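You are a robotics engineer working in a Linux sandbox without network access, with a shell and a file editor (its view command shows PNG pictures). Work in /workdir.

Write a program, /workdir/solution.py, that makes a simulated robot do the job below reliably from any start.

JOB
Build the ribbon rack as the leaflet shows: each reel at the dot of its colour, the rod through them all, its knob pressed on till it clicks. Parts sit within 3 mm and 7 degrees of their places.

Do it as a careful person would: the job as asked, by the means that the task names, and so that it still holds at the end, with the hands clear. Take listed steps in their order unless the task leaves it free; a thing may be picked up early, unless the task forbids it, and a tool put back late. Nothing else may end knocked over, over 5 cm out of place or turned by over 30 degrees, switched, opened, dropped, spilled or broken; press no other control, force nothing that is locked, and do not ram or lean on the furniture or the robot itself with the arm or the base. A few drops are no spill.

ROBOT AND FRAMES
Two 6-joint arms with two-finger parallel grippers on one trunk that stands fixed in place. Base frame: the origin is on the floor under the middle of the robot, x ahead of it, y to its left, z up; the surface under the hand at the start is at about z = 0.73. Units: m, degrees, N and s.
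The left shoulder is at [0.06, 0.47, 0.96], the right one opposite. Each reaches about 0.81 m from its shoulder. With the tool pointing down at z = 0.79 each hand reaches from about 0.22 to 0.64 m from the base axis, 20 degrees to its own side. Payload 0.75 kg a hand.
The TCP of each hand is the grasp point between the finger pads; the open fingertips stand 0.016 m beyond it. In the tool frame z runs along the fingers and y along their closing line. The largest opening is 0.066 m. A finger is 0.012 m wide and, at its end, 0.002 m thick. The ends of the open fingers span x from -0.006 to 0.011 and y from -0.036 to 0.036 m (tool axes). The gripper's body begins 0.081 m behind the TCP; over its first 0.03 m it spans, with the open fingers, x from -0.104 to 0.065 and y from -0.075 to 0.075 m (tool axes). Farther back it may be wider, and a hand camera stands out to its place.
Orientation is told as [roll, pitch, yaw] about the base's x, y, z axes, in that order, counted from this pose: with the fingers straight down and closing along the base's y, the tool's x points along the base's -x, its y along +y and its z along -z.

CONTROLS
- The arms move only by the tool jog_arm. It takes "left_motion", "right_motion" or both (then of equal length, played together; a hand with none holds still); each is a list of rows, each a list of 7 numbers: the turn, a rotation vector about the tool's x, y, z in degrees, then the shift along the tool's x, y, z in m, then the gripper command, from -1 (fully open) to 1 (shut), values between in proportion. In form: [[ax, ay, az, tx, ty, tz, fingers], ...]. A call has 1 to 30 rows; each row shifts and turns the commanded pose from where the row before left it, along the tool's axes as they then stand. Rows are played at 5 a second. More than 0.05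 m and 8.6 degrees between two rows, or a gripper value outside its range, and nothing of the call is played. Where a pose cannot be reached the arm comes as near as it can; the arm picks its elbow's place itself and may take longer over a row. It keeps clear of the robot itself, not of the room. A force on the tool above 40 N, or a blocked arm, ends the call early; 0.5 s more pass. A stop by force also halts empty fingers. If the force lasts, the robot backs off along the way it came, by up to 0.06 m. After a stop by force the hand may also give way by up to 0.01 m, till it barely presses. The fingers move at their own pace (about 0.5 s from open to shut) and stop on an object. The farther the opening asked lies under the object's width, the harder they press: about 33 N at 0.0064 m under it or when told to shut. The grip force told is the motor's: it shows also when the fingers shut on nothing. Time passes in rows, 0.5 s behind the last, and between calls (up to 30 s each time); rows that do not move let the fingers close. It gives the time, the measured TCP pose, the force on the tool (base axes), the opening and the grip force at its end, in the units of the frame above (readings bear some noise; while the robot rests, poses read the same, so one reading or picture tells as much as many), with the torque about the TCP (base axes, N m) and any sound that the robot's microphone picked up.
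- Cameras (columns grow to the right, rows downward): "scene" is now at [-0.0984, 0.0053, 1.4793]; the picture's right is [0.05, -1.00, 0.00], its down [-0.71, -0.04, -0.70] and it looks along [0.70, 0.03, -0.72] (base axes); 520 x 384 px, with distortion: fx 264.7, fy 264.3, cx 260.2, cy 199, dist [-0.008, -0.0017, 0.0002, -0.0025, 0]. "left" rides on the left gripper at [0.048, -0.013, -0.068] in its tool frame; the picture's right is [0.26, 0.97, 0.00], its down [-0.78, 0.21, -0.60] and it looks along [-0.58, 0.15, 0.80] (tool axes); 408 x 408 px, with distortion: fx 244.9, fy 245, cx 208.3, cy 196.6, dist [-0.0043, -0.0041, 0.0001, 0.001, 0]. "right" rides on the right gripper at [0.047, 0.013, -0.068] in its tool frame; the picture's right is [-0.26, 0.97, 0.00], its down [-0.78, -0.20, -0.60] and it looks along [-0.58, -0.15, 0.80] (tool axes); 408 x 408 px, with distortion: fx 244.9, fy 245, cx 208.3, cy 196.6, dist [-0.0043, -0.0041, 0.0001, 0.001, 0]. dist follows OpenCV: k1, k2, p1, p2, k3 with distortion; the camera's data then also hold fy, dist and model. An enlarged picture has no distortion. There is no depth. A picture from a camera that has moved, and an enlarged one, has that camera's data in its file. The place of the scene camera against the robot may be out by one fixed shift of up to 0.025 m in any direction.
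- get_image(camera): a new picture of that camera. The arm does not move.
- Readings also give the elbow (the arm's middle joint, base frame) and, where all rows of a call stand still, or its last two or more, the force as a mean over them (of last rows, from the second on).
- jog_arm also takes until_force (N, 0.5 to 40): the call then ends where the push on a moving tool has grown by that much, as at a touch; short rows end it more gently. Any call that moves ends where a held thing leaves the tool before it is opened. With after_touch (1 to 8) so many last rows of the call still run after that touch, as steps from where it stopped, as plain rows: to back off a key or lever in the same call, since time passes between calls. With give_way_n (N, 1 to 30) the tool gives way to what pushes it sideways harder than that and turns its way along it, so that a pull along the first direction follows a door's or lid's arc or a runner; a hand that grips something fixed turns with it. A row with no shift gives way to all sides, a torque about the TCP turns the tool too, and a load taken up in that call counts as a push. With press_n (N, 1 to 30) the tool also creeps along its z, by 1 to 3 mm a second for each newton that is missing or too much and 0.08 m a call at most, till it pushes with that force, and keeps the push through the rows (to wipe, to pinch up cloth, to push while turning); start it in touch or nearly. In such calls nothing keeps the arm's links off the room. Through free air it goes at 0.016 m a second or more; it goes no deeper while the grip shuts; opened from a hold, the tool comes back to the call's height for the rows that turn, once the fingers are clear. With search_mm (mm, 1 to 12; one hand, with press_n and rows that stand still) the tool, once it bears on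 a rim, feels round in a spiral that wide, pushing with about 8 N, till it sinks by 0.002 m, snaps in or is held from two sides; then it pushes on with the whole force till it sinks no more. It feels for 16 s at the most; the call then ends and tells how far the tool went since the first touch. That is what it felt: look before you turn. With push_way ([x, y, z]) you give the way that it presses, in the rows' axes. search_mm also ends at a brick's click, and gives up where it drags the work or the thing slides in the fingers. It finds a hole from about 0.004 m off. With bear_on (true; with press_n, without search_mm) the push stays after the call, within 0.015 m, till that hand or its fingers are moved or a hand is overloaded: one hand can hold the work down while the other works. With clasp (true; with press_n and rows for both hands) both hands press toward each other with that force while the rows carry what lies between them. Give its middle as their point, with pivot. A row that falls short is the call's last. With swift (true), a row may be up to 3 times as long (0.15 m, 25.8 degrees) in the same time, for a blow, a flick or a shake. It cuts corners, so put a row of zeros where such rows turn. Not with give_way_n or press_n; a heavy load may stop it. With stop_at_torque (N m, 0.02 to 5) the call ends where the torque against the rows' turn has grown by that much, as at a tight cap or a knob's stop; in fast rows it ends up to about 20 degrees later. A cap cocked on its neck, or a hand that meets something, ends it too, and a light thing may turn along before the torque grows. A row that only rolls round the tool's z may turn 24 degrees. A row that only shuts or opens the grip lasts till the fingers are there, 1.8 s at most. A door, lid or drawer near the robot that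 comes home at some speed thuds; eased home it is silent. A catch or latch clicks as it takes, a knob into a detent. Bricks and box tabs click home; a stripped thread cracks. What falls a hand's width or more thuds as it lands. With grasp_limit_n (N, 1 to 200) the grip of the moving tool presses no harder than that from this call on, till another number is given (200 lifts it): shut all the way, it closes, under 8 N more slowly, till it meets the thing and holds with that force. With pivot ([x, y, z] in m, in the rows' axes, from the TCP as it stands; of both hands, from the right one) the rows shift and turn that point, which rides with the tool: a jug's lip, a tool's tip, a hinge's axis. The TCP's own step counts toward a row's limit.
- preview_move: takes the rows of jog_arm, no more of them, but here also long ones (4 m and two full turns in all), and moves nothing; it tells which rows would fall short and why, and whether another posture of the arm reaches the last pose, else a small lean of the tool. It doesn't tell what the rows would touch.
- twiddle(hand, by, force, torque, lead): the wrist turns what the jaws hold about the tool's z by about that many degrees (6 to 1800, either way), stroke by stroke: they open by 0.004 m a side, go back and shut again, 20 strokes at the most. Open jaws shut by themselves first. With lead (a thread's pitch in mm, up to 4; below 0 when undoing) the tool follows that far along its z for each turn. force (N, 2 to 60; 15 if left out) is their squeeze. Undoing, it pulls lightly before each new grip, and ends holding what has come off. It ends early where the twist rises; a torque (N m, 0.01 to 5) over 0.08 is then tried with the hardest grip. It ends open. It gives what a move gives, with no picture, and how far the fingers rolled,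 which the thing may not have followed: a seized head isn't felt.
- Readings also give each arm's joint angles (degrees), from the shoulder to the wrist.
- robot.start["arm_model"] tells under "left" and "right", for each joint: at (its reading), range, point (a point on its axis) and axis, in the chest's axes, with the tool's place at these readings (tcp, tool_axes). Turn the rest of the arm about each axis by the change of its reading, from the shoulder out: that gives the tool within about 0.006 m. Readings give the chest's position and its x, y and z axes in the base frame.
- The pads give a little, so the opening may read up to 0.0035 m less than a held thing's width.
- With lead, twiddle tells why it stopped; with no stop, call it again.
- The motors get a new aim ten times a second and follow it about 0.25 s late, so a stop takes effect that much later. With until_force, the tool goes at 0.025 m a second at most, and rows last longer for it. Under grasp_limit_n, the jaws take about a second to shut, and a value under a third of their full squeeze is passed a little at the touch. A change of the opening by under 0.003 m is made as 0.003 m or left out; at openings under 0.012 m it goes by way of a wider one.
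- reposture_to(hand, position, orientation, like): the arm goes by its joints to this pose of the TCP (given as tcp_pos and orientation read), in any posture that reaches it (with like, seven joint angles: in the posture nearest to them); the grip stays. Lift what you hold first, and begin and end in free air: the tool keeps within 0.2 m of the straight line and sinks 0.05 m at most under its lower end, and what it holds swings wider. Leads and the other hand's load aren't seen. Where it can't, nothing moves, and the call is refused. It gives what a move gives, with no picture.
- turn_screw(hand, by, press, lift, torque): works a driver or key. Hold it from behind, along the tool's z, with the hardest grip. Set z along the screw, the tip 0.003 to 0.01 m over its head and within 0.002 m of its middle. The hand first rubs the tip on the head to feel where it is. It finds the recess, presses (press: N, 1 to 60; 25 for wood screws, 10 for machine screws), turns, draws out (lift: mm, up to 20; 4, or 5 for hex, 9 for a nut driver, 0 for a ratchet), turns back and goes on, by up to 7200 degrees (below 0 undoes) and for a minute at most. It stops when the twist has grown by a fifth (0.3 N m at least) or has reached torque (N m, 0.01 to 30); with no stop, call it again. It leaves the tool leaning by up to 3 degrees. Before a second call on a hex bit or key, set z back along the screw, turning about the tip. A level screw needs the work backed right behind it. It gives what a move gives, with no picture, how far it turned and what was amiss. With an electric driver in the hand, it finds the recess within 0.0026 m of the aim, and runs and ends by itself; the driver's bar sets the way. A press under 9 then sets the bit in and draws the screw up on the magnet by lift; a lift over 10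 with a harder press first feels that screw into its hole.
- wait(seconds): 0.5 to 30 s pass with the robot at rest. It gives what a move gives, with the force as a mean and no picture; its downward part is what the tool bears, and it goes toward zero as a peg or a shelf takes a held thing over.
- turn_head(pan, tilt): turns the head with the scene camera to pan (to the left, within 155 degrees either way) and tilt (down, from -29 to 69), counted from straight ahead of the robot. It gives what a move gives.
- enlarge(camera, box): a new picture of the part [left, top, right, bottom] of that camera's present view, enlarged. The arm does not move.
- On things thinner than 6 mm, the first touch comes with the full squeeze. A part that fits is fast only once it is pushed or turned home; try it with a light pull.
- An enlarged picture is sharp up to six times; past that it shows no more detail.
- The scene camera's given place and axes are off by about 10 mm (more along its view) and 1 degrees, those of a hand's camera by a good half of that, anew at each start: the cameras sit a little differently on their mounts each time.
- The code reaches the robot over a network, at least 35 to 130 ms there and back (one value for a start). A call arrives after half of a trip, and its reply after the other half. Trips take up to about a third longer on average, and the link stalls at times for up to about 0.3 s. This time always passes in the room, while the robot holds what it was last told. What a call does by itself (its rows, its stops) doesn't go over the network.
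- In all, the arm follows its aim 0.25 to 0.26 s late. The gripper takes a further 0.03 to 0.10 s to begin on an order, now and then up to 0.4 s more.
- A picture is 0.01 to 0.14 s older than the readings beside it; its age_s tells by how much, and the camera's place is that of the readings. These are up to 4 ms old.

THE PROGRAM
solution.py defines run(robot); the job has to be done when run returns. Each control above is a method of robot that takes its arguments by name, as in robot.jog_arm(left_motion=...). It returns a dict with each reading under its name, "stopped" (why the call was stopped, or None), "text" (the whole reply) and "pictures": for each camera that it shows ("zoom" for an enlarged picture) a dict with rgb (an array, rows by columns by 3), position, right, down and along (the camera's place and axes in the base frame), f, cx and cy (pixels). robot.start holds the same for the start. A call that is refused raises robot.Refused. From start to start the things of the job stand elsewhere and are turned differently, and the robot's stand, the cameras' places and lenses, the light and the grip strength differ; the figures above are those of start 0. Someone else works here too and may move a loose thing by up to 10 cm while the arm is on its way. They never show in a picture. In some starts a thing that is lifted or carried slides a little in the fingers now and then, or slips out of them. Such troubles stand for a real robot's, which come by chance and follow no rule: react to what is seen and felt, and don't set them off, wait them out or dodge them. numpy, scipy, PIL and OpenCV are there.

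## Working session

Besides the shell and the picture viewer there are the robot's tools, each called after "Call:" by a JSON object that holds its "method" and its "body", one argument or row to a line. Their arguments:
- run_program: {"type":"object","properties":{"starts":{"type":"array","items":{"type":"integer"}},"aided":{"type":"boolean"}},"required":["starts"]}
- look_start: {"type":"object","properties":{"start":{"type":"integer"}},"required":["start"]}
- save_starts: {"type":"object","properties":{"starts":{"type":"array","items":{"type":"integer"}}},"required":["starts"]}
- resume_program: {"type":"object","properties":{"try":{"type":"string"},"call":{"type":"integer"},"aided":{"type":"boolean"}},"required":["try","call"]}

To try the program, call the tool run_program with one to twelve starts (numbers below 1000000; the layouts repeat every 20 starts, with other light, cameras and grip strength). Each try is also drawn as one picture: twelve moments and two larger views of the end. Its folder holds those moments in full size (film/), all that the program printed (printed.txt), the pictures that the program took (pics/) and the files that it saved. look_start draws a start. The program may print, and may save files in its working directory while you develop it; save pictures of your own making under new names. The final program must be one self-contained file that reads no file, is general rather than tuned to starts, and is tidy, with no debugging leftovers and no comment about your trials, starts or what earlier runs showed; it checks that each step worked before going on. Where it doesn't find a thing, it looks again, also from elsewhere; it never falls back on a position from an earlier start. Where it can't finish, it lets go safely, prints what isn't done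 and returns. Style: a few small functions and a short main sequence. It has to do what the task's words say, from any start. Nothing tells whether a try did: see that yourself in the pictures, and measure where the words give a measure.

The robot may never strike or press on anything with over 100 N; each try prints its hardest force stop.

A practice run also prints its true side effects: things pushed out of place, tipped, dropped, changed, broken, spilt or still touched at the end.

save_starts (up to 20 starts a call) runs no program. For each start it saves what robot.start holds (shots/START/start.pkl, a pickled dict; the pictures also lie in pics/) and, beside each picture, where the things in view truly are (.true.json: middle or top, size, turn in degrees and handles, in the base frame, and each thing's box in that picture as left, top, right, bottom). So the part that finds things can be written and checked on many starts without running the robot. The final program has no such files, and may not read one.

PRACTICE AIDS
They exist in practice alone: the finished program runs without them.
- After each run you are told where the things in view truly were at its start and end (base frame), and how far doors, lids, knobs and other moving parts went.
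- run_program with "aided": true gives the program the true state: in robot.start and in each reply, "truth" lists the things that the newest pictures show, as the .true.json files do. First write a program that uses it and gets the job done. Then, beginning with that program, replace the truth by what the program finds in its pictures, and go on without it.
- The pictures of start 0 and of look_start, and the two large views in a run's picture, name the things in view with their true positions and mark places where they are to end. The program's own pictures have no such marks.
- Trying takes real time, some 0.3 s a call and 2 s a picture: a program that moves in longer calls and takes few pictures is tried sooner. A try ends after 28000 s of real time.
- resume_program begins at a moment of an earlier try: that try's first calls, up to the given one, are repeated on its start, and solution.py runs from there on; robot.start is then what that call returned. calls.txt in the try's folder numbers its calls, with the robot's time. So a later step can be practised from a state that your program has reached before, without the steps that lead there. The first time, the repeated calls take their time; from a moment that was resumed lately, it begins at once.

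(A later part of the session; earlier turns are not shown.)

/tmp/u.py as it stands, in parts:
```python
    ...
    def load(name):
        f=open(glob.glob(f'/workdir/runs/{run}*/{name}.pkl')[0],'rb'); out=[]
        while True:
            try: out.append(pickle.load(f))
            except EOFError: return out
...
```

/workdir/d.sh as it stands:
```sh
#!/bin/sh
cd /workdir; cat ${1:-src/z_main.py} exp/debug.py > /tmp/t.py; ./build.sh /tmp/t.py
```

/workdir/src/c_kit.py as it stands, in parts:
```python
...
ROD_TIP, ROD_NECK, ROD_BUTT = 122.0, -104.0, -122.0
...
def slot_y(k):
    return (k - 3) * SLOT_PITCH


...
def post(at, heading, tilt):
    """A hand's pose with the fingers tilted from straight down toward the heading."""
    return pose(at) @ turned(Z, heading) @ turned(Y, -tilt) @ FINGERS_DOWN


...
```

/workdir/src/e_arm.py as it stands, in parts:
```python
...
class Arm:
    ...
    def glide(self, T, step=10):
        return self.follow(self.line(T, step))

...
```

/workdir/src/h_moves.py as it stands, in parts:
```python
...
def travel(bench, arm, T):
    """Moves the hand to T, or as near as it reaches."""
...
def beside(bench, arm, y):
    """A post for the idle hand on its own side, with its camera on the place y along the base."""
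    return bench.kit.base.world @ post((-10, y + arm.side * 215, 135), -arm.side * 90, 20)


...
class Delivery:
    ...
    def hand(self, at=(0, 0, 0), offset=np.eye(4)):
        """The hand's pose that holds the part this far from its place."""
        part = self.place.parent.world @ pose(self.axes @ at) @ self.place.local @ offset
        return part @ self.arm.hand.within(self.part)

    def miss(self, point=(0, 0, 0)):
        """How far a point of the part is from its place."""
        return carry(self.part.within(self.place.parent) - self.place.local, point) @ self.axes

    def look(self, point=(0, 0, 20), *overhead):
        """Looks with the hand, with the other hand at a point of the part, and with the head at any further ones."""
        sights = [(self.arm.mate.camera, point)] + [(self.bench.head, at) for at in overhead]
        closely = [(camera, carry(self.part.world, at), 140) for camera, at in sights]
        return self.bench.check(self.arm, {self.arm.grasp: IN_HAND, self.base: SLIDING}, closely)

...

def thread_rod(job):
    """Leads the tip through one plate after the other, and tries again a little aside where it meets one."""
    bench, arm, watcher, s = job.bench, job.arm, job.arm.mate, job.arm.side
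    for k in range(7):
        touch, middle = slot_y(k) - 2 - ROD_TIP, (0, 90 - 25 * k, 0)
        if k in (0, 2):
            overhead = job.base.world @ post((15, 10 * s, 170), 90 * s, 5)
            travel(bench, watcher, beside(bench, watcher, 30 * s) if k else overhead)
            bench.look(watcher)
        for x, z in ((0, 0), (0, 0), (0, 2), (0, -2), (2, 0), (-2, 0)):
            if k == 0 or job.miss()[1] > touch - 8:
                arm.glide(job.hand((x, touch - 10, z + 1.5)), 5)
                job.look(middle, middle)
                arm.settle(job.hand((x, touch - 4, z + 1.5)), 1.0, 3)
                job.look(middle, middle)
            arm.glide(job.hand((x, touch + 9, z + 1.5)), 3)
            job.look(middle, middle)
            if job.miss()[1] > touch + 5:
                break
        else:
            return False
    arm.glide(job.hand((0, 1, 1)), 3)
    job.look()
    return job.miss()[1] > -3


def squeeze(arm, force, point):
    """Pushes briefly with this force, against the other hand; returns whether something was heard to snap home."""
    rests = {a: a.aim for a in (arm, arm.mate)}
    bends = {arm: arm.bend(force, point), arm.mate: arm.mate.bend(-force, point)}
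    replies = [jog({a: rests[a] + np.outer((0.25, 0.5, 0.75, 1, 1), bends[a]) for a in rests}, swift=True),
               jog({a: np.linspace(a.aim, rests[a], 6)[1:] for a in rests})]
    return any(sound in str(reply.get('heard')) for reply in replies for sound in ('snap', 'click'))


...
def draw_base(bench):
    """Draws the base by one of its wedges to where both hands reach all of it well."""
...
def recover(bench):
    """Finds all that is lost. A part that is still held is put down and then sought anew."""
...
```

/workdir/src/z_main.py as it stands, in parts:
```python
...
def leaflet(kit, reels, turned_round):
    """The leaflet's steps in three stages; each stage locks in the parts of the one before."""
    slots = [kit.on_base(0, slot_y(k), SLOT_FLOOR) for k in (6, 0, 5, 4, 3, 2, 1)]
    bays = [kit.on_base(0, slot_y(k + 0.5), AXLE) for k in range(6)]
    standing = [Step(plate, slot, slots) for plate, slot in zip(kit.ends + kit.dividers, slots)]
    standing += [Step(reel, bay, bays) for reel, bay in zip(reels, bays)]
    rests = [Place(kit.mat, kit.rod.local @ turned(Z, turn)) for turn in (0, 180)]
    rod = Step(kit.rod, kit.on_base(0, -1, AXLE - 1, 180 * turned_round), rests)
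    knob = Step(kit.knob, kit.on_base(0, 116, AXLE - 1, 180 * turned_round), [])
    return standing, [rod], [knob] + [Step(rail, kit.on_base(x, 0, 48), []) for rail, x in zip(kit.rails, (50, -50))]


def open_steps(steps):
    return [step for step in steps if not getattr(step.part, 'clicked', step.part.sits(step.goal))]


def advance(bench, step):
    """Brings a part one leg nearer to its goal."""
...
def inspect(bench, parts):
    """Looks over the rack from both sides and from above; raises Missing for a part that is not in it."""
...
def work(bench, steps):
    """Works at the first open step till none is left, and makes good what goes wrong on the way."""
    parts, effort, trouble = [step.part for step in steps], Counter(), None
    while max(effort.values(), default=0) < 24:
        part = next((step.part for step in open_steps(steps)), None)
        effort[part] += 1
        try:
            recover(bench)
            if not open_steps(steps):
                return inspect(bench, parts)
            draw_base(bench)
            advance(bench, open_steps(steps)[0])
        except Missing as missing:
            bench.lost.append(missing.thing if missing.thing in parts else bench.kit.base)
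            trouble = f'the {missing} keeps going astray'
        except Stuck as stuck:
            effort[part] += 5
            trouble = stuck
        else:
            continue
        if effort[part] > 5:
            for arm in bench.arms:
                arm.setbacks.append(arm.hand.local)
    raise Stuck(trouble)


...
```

View /workdir/pics/m232c.png

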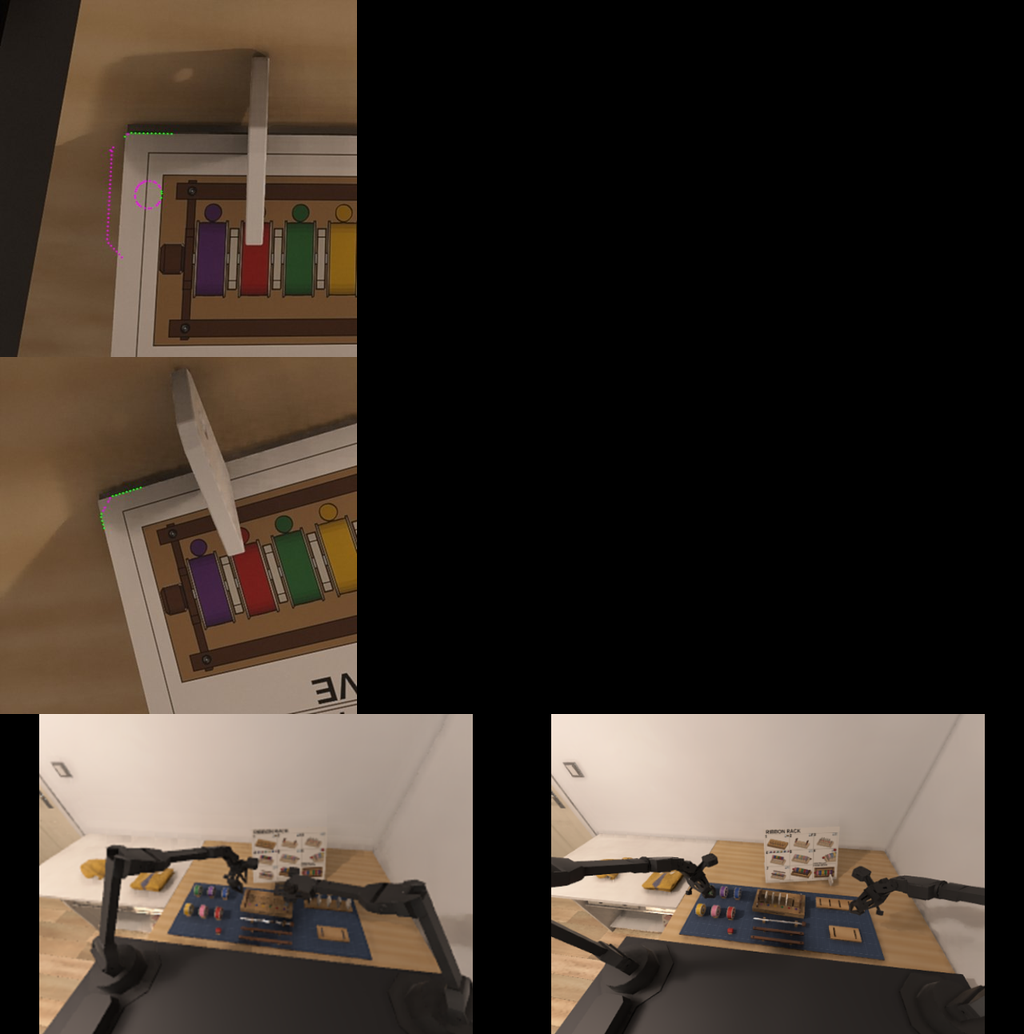

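```bash
cd /workdir && rm -rf src_v9 && cp -r src src_v9 && python3 - <<'E'
import re
p='src/h_moves.py'; s=open(p).read()
a=s.index('def thread_rod(job):'); b=s.index('def squeeze(')
s=s[:a]+'''def line_up_rod(job, y):
    """Steps the rod about, short of the rack, till the pictures show its tip in line with the holes."""
    def in_line():
        return np.linalg.norm((job.miss(ROD_TIP * Y) - (0, y, 1)) / (1, 2.5, 1)) < 1.3

    job.arm.glide(job.hand((0, y - 6, 1)), 5)
    for _ in range(5):
        job.look(90 * Y, 90 * Y)
        if in_line():
            return True
        for _ in range(6):
            if not in_line():
                job.arm.glide(job.hand((0, y, 1)), 6)
    return False


def thread_rod(job):
    """Leads the tip through one plate after the other in short steps, and gives up as soon as it is held back."""
    bench, watcher, s, touch = job.bench, job.arm.mate, job.arm.side, slot_y(0) - 2 - ROD_TIP
    travel(bench, watcher, job.base.world @ post((15, 10 * s, 170), 90 * s, 5))
    bench.look(watcher)
    if not line_up_rod(job, touch - 4):
        return False
    for k, y in enumerate(np.linspace(touch + 9, 1, 19)):
        if k == 4:
            travel(bench, watcher, beside(bench, watcher, 30 * s))
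            bench.look(watcher)
        job.arm.glide(job.hand((0, y, 1)), 3)
        if k % 3 == 0:
            job.look(*[(90 - 8 * k) * Y] * 2)
        if job.miss()[1] < y - (4.5 if k else 3):
            return False
    return True


'''+s[b:]
open(p,'w').write(s)
E
python3 - <<'E'
import json,glob
for s in sorted(glob.glob('/workdir/shots/*'),key=lambda s:int(s.split('/')[-1]))[:3]:
    f=glob.glob(s+'/pics/*scene*.true.json')[0]; d=json.load(open(f))
    print(s,[ (t.get('name')) for t in (d if isinstance(d,list) else d.get('things',d))])
E
cat src/g_plan.py
```

```text
/workdir/shots/0 ['ribbon rack base', 'rack end', 'rack end', 'rack divider', 'rack divider', 'rack divider', 'rack divider', 'rack divider', 'ribbon reel', 'ribbon reel', 'ribbon reel', 'ribbon reel', 'ribbon reel', 'ribbon reel', 'reel rod', 'guide rail']
/workdir/shots/1 ['ribbon rack base', 'rack end', 'rack end', 'rack divider', 'rack divider', 'rack divider', 'rack divider', 'rack divider', 'ribbon reel', 'ribbon reel', 'ribbon reel', 'ribbon reel', 'ribbon reel', 'ribbon reel', 'reel rod', 'guide rail']
/workdir/shots/2 ['ribbon rack base', 'rack end', 'rack end', 'rack divider', 'rack divider', 'rack divider', 'rack divider', 'rack divider', 'ribbon reel', 'ribbon reel', 'ribbon reel', 'ribbon reel', 'ribbon reel', 'ribbon reel', 'reel rod', 'guide rail']
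# ---------------------------------------------------------------- choosing grips and ways

Way = namedtuple('Way', 'cost arm grip turn place landing')


@cache
def hand_bulks(opening):
    """The fingers, and the palm both at a grip and drawn back from it."""
    return Bulk(finger_pair(opening)), Bulk([Body('palm', palm_shape(), local=pose(-way * Z)) for way in (0, 35)])


def stance(arm, poses, opening, others, slack=0):
    """The cost and the number of the best of these hand poses that is in reach and leaves room, less the slack."""
    fingers, palm = hand_bulks(opening)
    costs = np.where(poses[:, 2, 2] < -0.2, arm.strain(poses), np.inf) + 0.5 * np.abs(poses[:, 2, 1])
    best = np.inf, 0
    for k in np.argsort(costs):
        if costs[k] >= best[0]:
            break
        room = palm.gap(poses[k], others)
        if room > 2:
            room = min(room, 2.5 * (fingers.gap(poses[k], others, 5) + slack))
        if room > 2 and costs[k] + 6 / room - 0.5 < best[0]:
            best = costs[k] + 6 / room - 0.5, k
    return best


def first_leg(bench, part, goal, stops, grips, spare=(), slack=0):
    """The first leg of the easiest way to the goal, by stops where the part changes hands or grips if need be."""
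    others, places = bench.surroundings(part), [part, goal, *stops]
    holds = [(arm, grip, n >= len(grips))
             for arm in bench.arms if not arm.held for n, grip in enumerate([*grips, *spare])]
    stances = np.array([[stance(arm, at.world @ part.turns @ grip.pose, grip.opening, others, slack * (at is part))
                         for arm, grip, _ in holds] for at in places])
    extra = [[np.inf if is_spare and place.parent is bench.kit.base else grip.cost + 1.5 for _, grip, is_spare in holds]
             for place in places]
    extra += np.array([[0 if place is part else place.cost] for place in places])
    legs = stances[:, None, :, 0] + (stances[..., 0] + extra)[None]
    legs[:, 0] = np.inf
    to_go = np.where(np.arange(len(places)) == 1, 0, np.inf)
    for _ in range(4):
        to_go = np.minimum(to_go, (legs.min(2) + to_go).min(1))
    costs = legs[0] + to_go[:, None]
    place, hold = np.unravel_index(costs.argmin(), costs.shape)
    (arm, grip, _), (taking, setting) = holds[hold], part.turns[stances[[0, place], hold, 1].astype(int)]
    return Way(costs.min(), arm, grip, taking, places[place], places[place].world @ setting @ grip.pose)


def on_the_spot(bench, part, grips):
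    """The easiest of these grips on a part that stays where it is."""
    way = first_leg(bench, part, Place(part.parent, part.local), (), grips)
    if way.cost == np.inf:
        raise Stuck(f'no hand can get at the {part.name}')
    return way


def room_map(bench, part):
    """For each millimetre of the mat and a rim round it, the distance to the nearest other thing or edge."""
    free = np.pad(np.ones((348, 898), np.uint8), 1)
    for thing in set(bench.things) - {part, bench.kit.mat}:
        for solid in thing.solids:
            pixels = carry(thing.within(bench.kit.mat), solid.corners)[:, 1::-1] + (450, 175)
            cv2.fillConvexPoly(free, cv2.convexHull(pixels.astype(np.int32)), 0)
    return cv2.distanceTransform(free, cv2.DIST_L2, 3)


def clearings(bench, part):
    """The roomiest spot in each field of the mat where the part can rest, or a rail can tip onto its broad side."""
    standing, lying, on_edge = ((0, 0, 0), 0, 2), ((90, 0, 0), 0, 2), ((0, 90, 0), 0, 3)
    tipping, rolling = ((0, 48, 0), 5, 2), ((0, 0, 0), 0, 8)
    postures = {'end': (standing, lying), 'divider': (standing, lying, on_edge), 'knob': (lying, rolling),
                'rail': (tipping if abs(part.world[2, 0]) > 0.7 else standing,)}
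    room, cloud, places = room_map(bench, part), Bulk([part], part.world).cloud, []
    fields = [np.mgrid[x:x + 100:10, y:y + 100:10].reshape(2, -1).T for x in (-135, -35) for y in range(-395, 395, 100)]
    for tilt, height, cost in postures.get(part.name, (standing,)):
        for T in distinct(part, np.array([turned(Z, yaw) @ pose(turn=tilt) for yaw in range(0, 360, 45)]), 8):
            T = pose(-carry(T, part.middle) * (1, 1, 0) + (height - carry(T, cloud)[:, 2].min()) * Z) @ T
            for spots in fields:
                pixels = np.clip(spots[:, None] + carry(T, cloud)[:, :2] + (175, 450), 0, (349, 899)).astype(int)
                gaps = room[pixels[..., 0], pixels[..., 1]].min(1)
                best = (np.minimum(gaps, 35) - np.linalg.norm(spots, axis=1) / 8).argmax()
                if gaps[best] >= 10:
                    places.append(Place(bench.kit.mat, pose((*spots[best], 0)) @ T, cost))
    return [place for place in places if not part.sits(place)]


def plan(bench, part, goal, stops):
    """How to take the part next and where to set it; one that lies awkwardly goes by way of the mat."""
    way = first_leg(bench, part, goal, stops, part.grips)
    for slack, bearable in (1, 14), (2.5, 99), (6, 99):
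        if way.cost > bearable:
            way = first_leg(bench, part, goal, stops + clearings(bench, part), part.grips, part.spare, slack)
    if way.cost == np.inf:
        raise Stuck(f'no hand can bring the {part.name} to its place')
    return way


def clear_path(bench, arm, T):
    """Joint angles along the lowest way to T that keeps the hand and its load clear."""
    moving = arm.bodies + ([arm.held] if arm.held else [])
    hand = Bulk(moving, arm.hand.world)
    others = Bulk([body for body in bench.bodies + [bench.trunk] if body not in moving + arm.limbs])
    needed = min(hand.gap(P, others, 20) for P in (arm.hand.local, T)) * 0.8
    paths = []
    for lift in (0, 25, 50, 80, 120, 170):
        stops = [raised(arm.hand.local, lift), raised(T, lift), T] if lift else [T]
        stops = [arm.q] + [arm.joints(arm.within_reach(P)) for P in stops]
        path = np.vstack([arm.arc(a, b) for a, b in zip(stops, stops[1:])])
        room = min(hand.gap(arm.tool(q), others, 20) for q in np.vstack([path, (path[1:] + path[:-1]) / 2]))
        paths.append((room, path))
        if room >= needed:
            break
    return max(paths, key=lambda path: path[0])[1]
```

```bash
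cd /workdir && cat src/d_vision.py
```

```text
# ---------------------------------------------------------------- fitting the shapes to pictures

class View:
    """One picture, freed of distortion, and the camera body that took it."""

    def __init__(self, picture, camera):
        self.camera = camera
        self.f, self.centre = picture['f'], np.array([picture['cx'], picture['cy']])
        rgb = np.ascontiguousarray(picture['rgb'])
        if 'dist' in picture:
            lens = np.array([[self.f, 0, self.centre[0]], [0, picture['fy'], self.centre[1]], [0, 0, 1]])
            ideal = lens.copy()
            ideal[1, 1] = self.f
            maps = cv2.initUndistortRectifyMap(lens, np.array(picture['dist'], float), None, ideal,
                                               rgb.shape[1::-1], cv2.CV_32FC1)
            rgb = cv2.remap(rgb, *maps, cv2.INTER_CUBIC, borderMode=cv2.BORDER_REPLICATE)
        self.rgb = rgb.astype(np.float32)
        self.size = np.array(rgb.shape[1::-1])

    def project(self, points):
        """Pixels of points given in the camera's frame."""
        return self.f * points[..., :2] / np.maximum(points[..., 2:], 1e-3) + self.centre

    def inside(self, pixels, margin=2):
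        return ((pixels > margin) & (pixels < self.size - 1 - margin)).all(-1)

    def colours(self, pixels):
        flat = pixels.reshape(len(pixels), -1, 2).astype(np.float32)
        found = cv2.remap(self.rgb, flat[..., 0], flat[..., 1], cv2.INTER_LINEAR, borderMode=cv2.BORDER_REPLICATE)
        return found.reshape(pixels.shape[:-1] + (3,))

    def rays(self, pixels):
        return np.c_[(pixels - self.centre) / self.f, np.ones(len(pixels))]

    def cast(self, bodies, pixels):
        return cast(bodies, self.camera.world, self.rays(pixels))


class Camera(Body):
    """One of the robot's cameras; `carrier` is the pose that the readings give for what it rides on."""

    def __init__(self, robot, name, parent=None, carrier=np.eye(4)):
        picture = robot.get_image(camera=name)['pictures'][name]
        axes = Rotation.from_matrix(np.c_[picture['right'], picture['down'], picture['along']])
        given = pose(np.array(picture['position']) * 1000, axes.as_rotvec(degrees=True))
        super().__init__(name, (), parent, inverse(carrier) @ given)
        self.robot, self.given, self.first = robot, self.local, View(picture, self)

    def view(self):
        return View(self.robot.get_image(camera=self.name)['pictures'][self.name], self)

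    def close_view(self, point, width):
        """An enlarged picture of about this width round a point of the world."""
        point = carry(inverse(self.world), point)
        size = int(np.clip(width * self.first.f / np.linalg.norm(point), 70, 380))
        left, top = (int(c) for c in np.clip(self.first.project(point) - size / 2, 0, self.first.size - size))
        reply = self.robot.enlarge(camera=self.name, box=[left, top, left + size, top + size])
        return View(reply['pictures']['zoom'], self)


class Marks:
    """The points on the model's edges that a view should show, and where the picture has them."""

    def __init__(self, view, bodies, wanted, gap=4):
        self.view, self.bodies = view, bodies
        rows = np.vstack([self.candidates(n, body, gap) for n, body in enumerate(bodies) if body in wanted])
        owner, point, pixel, across, distance, line = (rows[:, 0].astype(int), rows[:, 1:4], rows[:, 4:6],
                                                      rows[:, 6:8], rows[:, 8], rows[:, 9] > 0)
        probes = pixel + across * np.array([0, -0.5, 0.5, -2.2, 2.2])[:, None, None]
        depth, paint, normal, _ = (a.reshape((5, len(rows)) + a.shape[1:])
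                                   for a in view.cast(bodies, probes.reshape(-1, 2)))
        seen = (depth[:3].max(0) > distance - 0.6) & (depth[0] > distance - 0.6)
        steady = (paint[1] == paint[3]) & (paint[2] == paint[4]) & (paint[1:3] != UNKNOWN).all(0)
        crease = (paint[1] == paint[2]) & ((normal[1] * normal[2]).sum(1) < 0.8)
        shows = np.where(line, (paint == MAT).all(0), (paint[1] != paint[2]) | crease)
        keep = seen & steady & shows
        self.owner, self.point, self.across, self.line = owner[keep], point[keep], across[keep], line[keep]
        self.sides = paint[1:3, keep]
        self.plain = ~self.line & (crease[keep] | np.isin(self.sides, (HOLE, DOT)).any(0))

    def candidates(self, number, body, gap):
        T = body.within(self.view.camera)
        sight = inverse(T)[:3, 3] - body.edges[:, :3]
        first, second = body.edges[:, 6:9], body.edges[:, 9:12]
        faces = (first * sight).sum(1) > 0, (second * sight).sum(1) > 0
        bend = (first * second).sum(1)
        edges = body.edges[(faces[0] != faces[1]) | (faces[0] & faces[1] & ((bend < 0.8) | (bend > 0.9999)))]
        at = carry(T, edges[:, :3])
        pixel = self.view.project(at)
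        along = self.view.project(at + edges[:, 3:6] @ T[:3, :3].T * 0.1) - pixel
        across = unit(along[:, ::-1] * (1, -1))
        long_enough = np.linalg.norm(along, axis=1) * at[:, 2] / self.view.f > 0.025
        rows = np.c_[np.full(len(at), number), edges[:, :3], pixel, across, np.linalg.norm(at, axis=1),
                     (edges[:, 6:9] * edges[:, 9:12]).sum(1) > 0.9999]
        rows = rows[self.view.inside(pixel, 4) & (at[:, 2] > 15) & long_enough]
        cell = np.floor(rows[:, 4:6] / (gap * (1 + rows[:, 9:10]))) @ (1, 4096)
        return rows[np.unique(cell * 64 + np.floor(np.abs(rows[:, 6]) * 3), return_index=True)[1]]

    def in_camera(self):
        frames = np.array([body.within(self.view.camera) for body in self.bodies])[self.owner]
        return np.einsum('nij,nj->ni', frames[:, :3, :3], self.point) + frames[:, :3, 3]

    def way(self):
        """The change of colour expected across each edge; brightness counts little, since shade alters it."""
        expected = PAINT_LOGS[self.sides[1]] - PAINT_LOGS[self.sides[0]]
        return unit(expected - 0.75 * expected.mean(1, keepdims=True))

    def edginess(self, rgb):
        """For a profile of colours across each point: how much each step is like the expected edge, and its slope."""
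        log = np.log(rgb + 25)
        before, after = (log[:, 1:-11] + log[:, 3:-9]) / 2, (log[:, 9:-3] + log[:, 11:-1]) / 2
        way, change, rise = self.way(), after - before, rgb[:, 7:-5] - rgb[:, 5:-7]
        score = np.einsum('nsc,nc->ns', change, way)
        score -= 0.5 * np.linalg.norm(hue(change) - hue(way)[:, None] * score[..., None], axis=2)
        slope = np.abs(np.einsum('nsc,nc->ns', rise, unit(change[np.arange(len(score)), score.argmax(1)])))
        browner = np.where(self.sides[1] == BROWN, 1, -1)[:, None] * (change @ (0.5, -1, 0.5))
        kinds = [self.line[:, None], self.plain[:, None], np.isin(self.sides, (WOOD, BROWN)).all(0)[:, None]]
        scores = [(log[:, 6:-6] - np.maximum(before, after)).mean(2) * 6,
                  np.linalg.norm(log[:, 8:-4] - log[:, 4:-8], axis=2) * 0.6,
                  1.5 * browner + 0.25 * np.abs(change.mean(2))]
        slopes = [(2 * log[:, 6:-6] - before - after).mean(2), np.linalg.norm(rise, axis=2), slope]
        return np.select(kinds, scores, score), np.select(kinds, slopes, slope)

    def search(self, reach):
        """Looks up to `reach` pixels to both sides of each point for an edge of the expected colours."""
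        pixel = self.view.project(self.in_camera())
        steps = np.arange(-2 * reach - 6, 2 * reach + 7) / 2
        line = pixel[:, None] + steps[:, None] * self.across[:, None]
        along = self.across[:, None, ::-1] * (1, -1)
        score, slope = self.edginess(sum(self.view.colours(line + k * along) for k in (-1.2, 0, 1.2)) / 3)
        steps, rows = steps[6:-6], np.arange(len(score))
        best = (score * (1 - 0.3 * (steps / reach) ** 2)).argmax(1)
        peak = np.where(np.abs(np.arange(len(steps)) - best[:, None]) <= 3, slope, -np.inf).argmax(1)
        inner = np.clip(peak, 1, len(steps) - 2)
        a, b, c = (slope[rows, inner + k] for k in (-1, 0, 1))
        shift = steps[inner] + 0.5 * np.clip((a - c) / np.minimum(2 * (a - 2 * b + c), -1e-6), -1, 1)
        self.found = pixel + shift[:, None] * self.across
        self.weight = np.clip((score[rows, best] - 0.06) / 0.15, 0, 1) * (peak == inner)
        self.weight *= np.where(self.plain, 0.4 * (reach <= 4), 1) * self.view.inside(self.found)

    def misses(self):
        return ((self.view.project(self.in_camera()) - self.found) * self.across).sum(1)

    def slopes(self, free):
        """How each miss changes as each free body shifts and turns in its own frame."""
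        at = self.in_camera()
        pull = np.c_[self.across, -(self.across * at[:, :2]).sum(1) / at[:, 2]] * self.view.f / at[:, 2:]
        blocks = []
        for body in free:
            T = body.within(self.view.camera)
            sign = np.array([b.rides_on(body) for b in self.bodies])[self.owner] * 1.0
            sign -= self.view.camera.rides_on(body)
            blocks.append(sign[:, None] * np.c_[pull @ T[:3, :3],
                                                np.radians(np.cross(at - T[:3, 3], pull) @ T[:3, :3])])
        return np.hstack(blocks)


def sweep(view, bodies, wanted, body, locals_, width):
    """Puts the body at the one of these local poses where the picture's contrasts fit best; returns the score."""
    marks = Marks(view, bodies, wanted, max(5, width))
    use = ~marks.plain & ~marks.line
    if use.sum() < 8:
        return 0.0
    use = np.flatnonzero(use)[::use.sum() // 400 + 1]
    at, across, way = marks.in_camera()[use], marks.across[use], marks.way()[use]
    T = body.parent.within(view.camera) if body.parent else inverse(view.camera.world)
    moves = T @ locals_ @ inverse(T @ body.local)
    if view.camera.rides_on(body):
        moves = np.linalg.inv(moves)
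    log = cv2.GaussianBlur(np.log(view.rgb + 25), (0, 0), width * 0.6)
    scores = []
    for chunk in np.array_split(moves, len(moves) // 500 + 1):
        pixel = view.project(at @ chunk[:, :3, :3].transpose(0, 2, 1) + chunk[:, None, :3, 3])
        after, before = (cv2.remap(log, (pixel + s * width * across).astype(np.float32), None, cv2.INTER_LINEAR)
                         for s in (1, -1))
        scores.append((np.tanh(((after - before) * way).sum(2) / 0.35) * view.inside(pixel, width)).mean(1))
    scores = np.concatenate(scores)
    body.local = np.array(locals_[scores.argmax()])
    return scores.max()


def hue(log):
    return log - log.mean(-1, keepdims=True)


def unlikeness(difference):
    """The size of a difference of log colours; brightness counts least, green against purple most."""
    return np.linalg.norm(difference @ np.array([(0.2, 0.2, 0.2), (0.9, 0, -0.9), (1.1, -2.2, 1.1)]).T, axis=-1)


class Fit:
    """Moves the free bodies, each within its given spread, till the model's edges lie on the pictures'."""

    def __init__(self, views, bodies, free, wanted=None, reaches=(12, 7, 4, 3)):
        self.free = list(free)
        start = [body.local.copy() for body in free]
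        firmness = 1 / np.maximum(np.concatenate(list(free.values())), 1e-3) ** 2
        for reach in reaches:
            self.marks = [Marks(view, bodies, wanted or bodies, 6 if reach > 4 else 4) for view in views]
            self.marks = [m for m in self.marks if len(m.owner)]
            for m in self.marks:
                m.search(reach)
            for scale in np.array([0.6, 0.35, 0.2, 0.15]) * reach:
                matrix = np.diag(firmness)
                vector = firmness * np.concatenate([twist(inverse(s) @ b.local) for s, b in zip(start, free)])
                for m in self.marks:
                    miss, slopes = m.misses(), m.slopes(self.free)
                    weight = m.weight / (1 + (miss / scale) ** 2) ** 2 / max(1, scale) ** 2
                    matrix += slopes.T @ (slopes * weight[:, None])
                    vector += slopes.T @ (miss * weight)
                for body, step in zip(free, -np.linalg.solve(matrix, vector).reshape(-1, 6)):
                    body.local = body.local @ pose(step[:3], step[3:])
        self.covariance = np.linalg.inv(matrix)

    def agreement(self, *bodies, faint=False):
        """The share of these bodies' edge points that the pictures bear out, and how many there are in all."""
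        good = total = 0
        for m in self.marks:
            mine = np.isin(m.owner, [n for n, b in enumerate(m.bodies) if b in bodies or not bodies])
            mine &= faint | ~m.plain
            good += (mine & (m.weight > 0.3 - 0.2 * m.plain) & (np.abs(m.misses()) < 1.2)).sum()
            total += mine.sum()
        return good / max(total, 1), total

    def denies(self, body):
        """Whether the pictures should show the body, and don't."""
        share, total = self.agreement(body)
        return share * total < 0.4 * total - 5


class Sighting:
    """A picture's colours set against those that the model expects, kept as they were when it was taken."""

    def __init__(self, view, bodies):
        self.view, self.back = view, inverse(view.camera.world)
        log = np.log(cv2.GaussianBlur(view.rgb, (0, 0), 0.7)[::2, ::2] + 25)
        pixels = 2.0 * np.argwhere(np.ones(log.shape[:2]))[:, ::-1]
        depth, paint, normal, solid = (a.reshape(log.shape[:2] + a.shape[1:]) for a in view.cast(bodies, pixels))
        self.depth, self.solid = depth, solid
        tints = [np.median(log[paint == p] - PAINT_LOGS[p], 0) for p in (MAT, WOOD) if (paint == p).sum() > 200]
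        untinted = log[:, :, None] - hue(np.mean(tints or [np.zeros(3)], 0))
        self.unlike = np.min([unlikeness(untinted - np.log((np.exp(PAINT_LOGS) - 25) * light + 25))
                              for light in (0.45, 0.7, 1.1)], 0)
        usual = np.minimum(np.take_along_axis(self.unlike, paint[..., None], 2), 0.55)
        faces, face = np.unique(solid * 4096 + (normal @ (900, 130, 20)).round().astype(int), return_inverse=True)
        face = face.reshape(solid.shape)
        typical = np.stack([median(log[..., c], face, np.arange(len(faces))) for c in range(3)], -1)[face]
        foreign = np.minimum(np.minimum(usual, self.unlike[..., [BLACK]]), unlikeness(log - typical)[..., None] + 0.05)
        border = cv2.morphologyEx(paint.astype(np.uint8), cv2.MORPH_GRADIENT, np.ones((3, 3)))
        known = (paint > DOT) & (paint != BLACK) & (border == 0)
        self.evidence = np.clip((foreign - self.unlike) / 0.15, 0, 1) + np.clip((usual - self.unlike) / 0.4, -0.5, 0)
        self.evidence *= known[..., None]

    def support(self, skin, poses):
        """How well the picture bears out a part, given by points of its skin, at each of these poses."""
        T = (self.back @ poses).astype(np.float32)
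        turns = T[:, :3, :3].transpose(0, 2, 1)
        at = skin[:, :3] @ turns + T[:, None, :3, 3]
        distance = np.linalg.norm(at, axis=2)
        facing = np.maximum(0, -(skin[:, 3:6] @ turns * at).sum(2) / distance)
        pixel = self.view.project(at)
        column, row = np.moveaxis(np.clip(pixel / 2 + 0.5, 0, self.view.size // 2 - 1).astype(int), 2, 0)
        shows = self.view.inside(pixel) & (distance < self.depth[row, column] + 3)
        return (facing * shows * self.evidence[row, column, skin[:, 6].astype(int)]).mean(1) * 4

    def hints(self, skin, turns):
        """Poses with these turns that put some point of the skin on a likely pixel, resting on what is behind it."""
        likely = np.maximum(self.evidence[..., np.unique(skin[:, 6]).astype(int)].max(2), 0) * (self.depth < 1500)
        likely = (cv2.blur(likely, (3, 3)) ** 3 * likely).ravel() + 1e-9
        row, column = np.divmod(RANDOM.choice(len(likely), len(turns), p=likely / likely.sum()), self.depth.shape[1])
        eye = inverse(self.back)[:3, 3]
        rays = unit(self.view.rays(2 * np.c_[column, row])) @ self.back[:3, :3]
        points = skin[:200, :3] @ turns[:, :3, :3].transpose(0, 2, 1)
        chosen = points[np.arange(len(turns)), RANDOM.integers(200, size=len(turns))]
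        height = chosen[:, 2] - points[..., 2].min(1)
        reach = np.minimum(self.depth[row, column], 1500) - height / np.maximum(-rays[:, 2], 0.2)
        poses = turns.copy()
        poses[:, :3, 3] = eye + rays * reach[:, None] - chosen
        return poses
```

```bash
cd /workdir && python3 - <<'E'
p='src/z_main.py'; s=open(p).read()
s=s.replace('''"""The leaflet's steps in three stages; each stage locks in the parts of the one before."""''','''"""The leaflet's steps in two stages; the second one locks in the parts of the first."""''')
s=s.replace('''    return standing, [rod], [knob] + [''','''    return standing + [rod], [knob] + [''')
s=s.replace('''            recover(bench)
            if not open_steps(steps):
                return inspect(bench, parts)
            draw_base(bench)
            advance(bench, open_steps(steps)[0])
''','''            recover(bench)
            if not (left := open_steps(steps)):
                return inspect(bench, parts)
            if left[0].part is bench.kit.rod:
                inspect(bench, parts[:-1])
            draw_base(bench)
            advance(bench, left[0])
''')
open(p,'w').write(s)
E
sed -i 's/^traced(.inspect.*/&/' exp/debug.py; ./d.sh
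```

```text
(no output)
```

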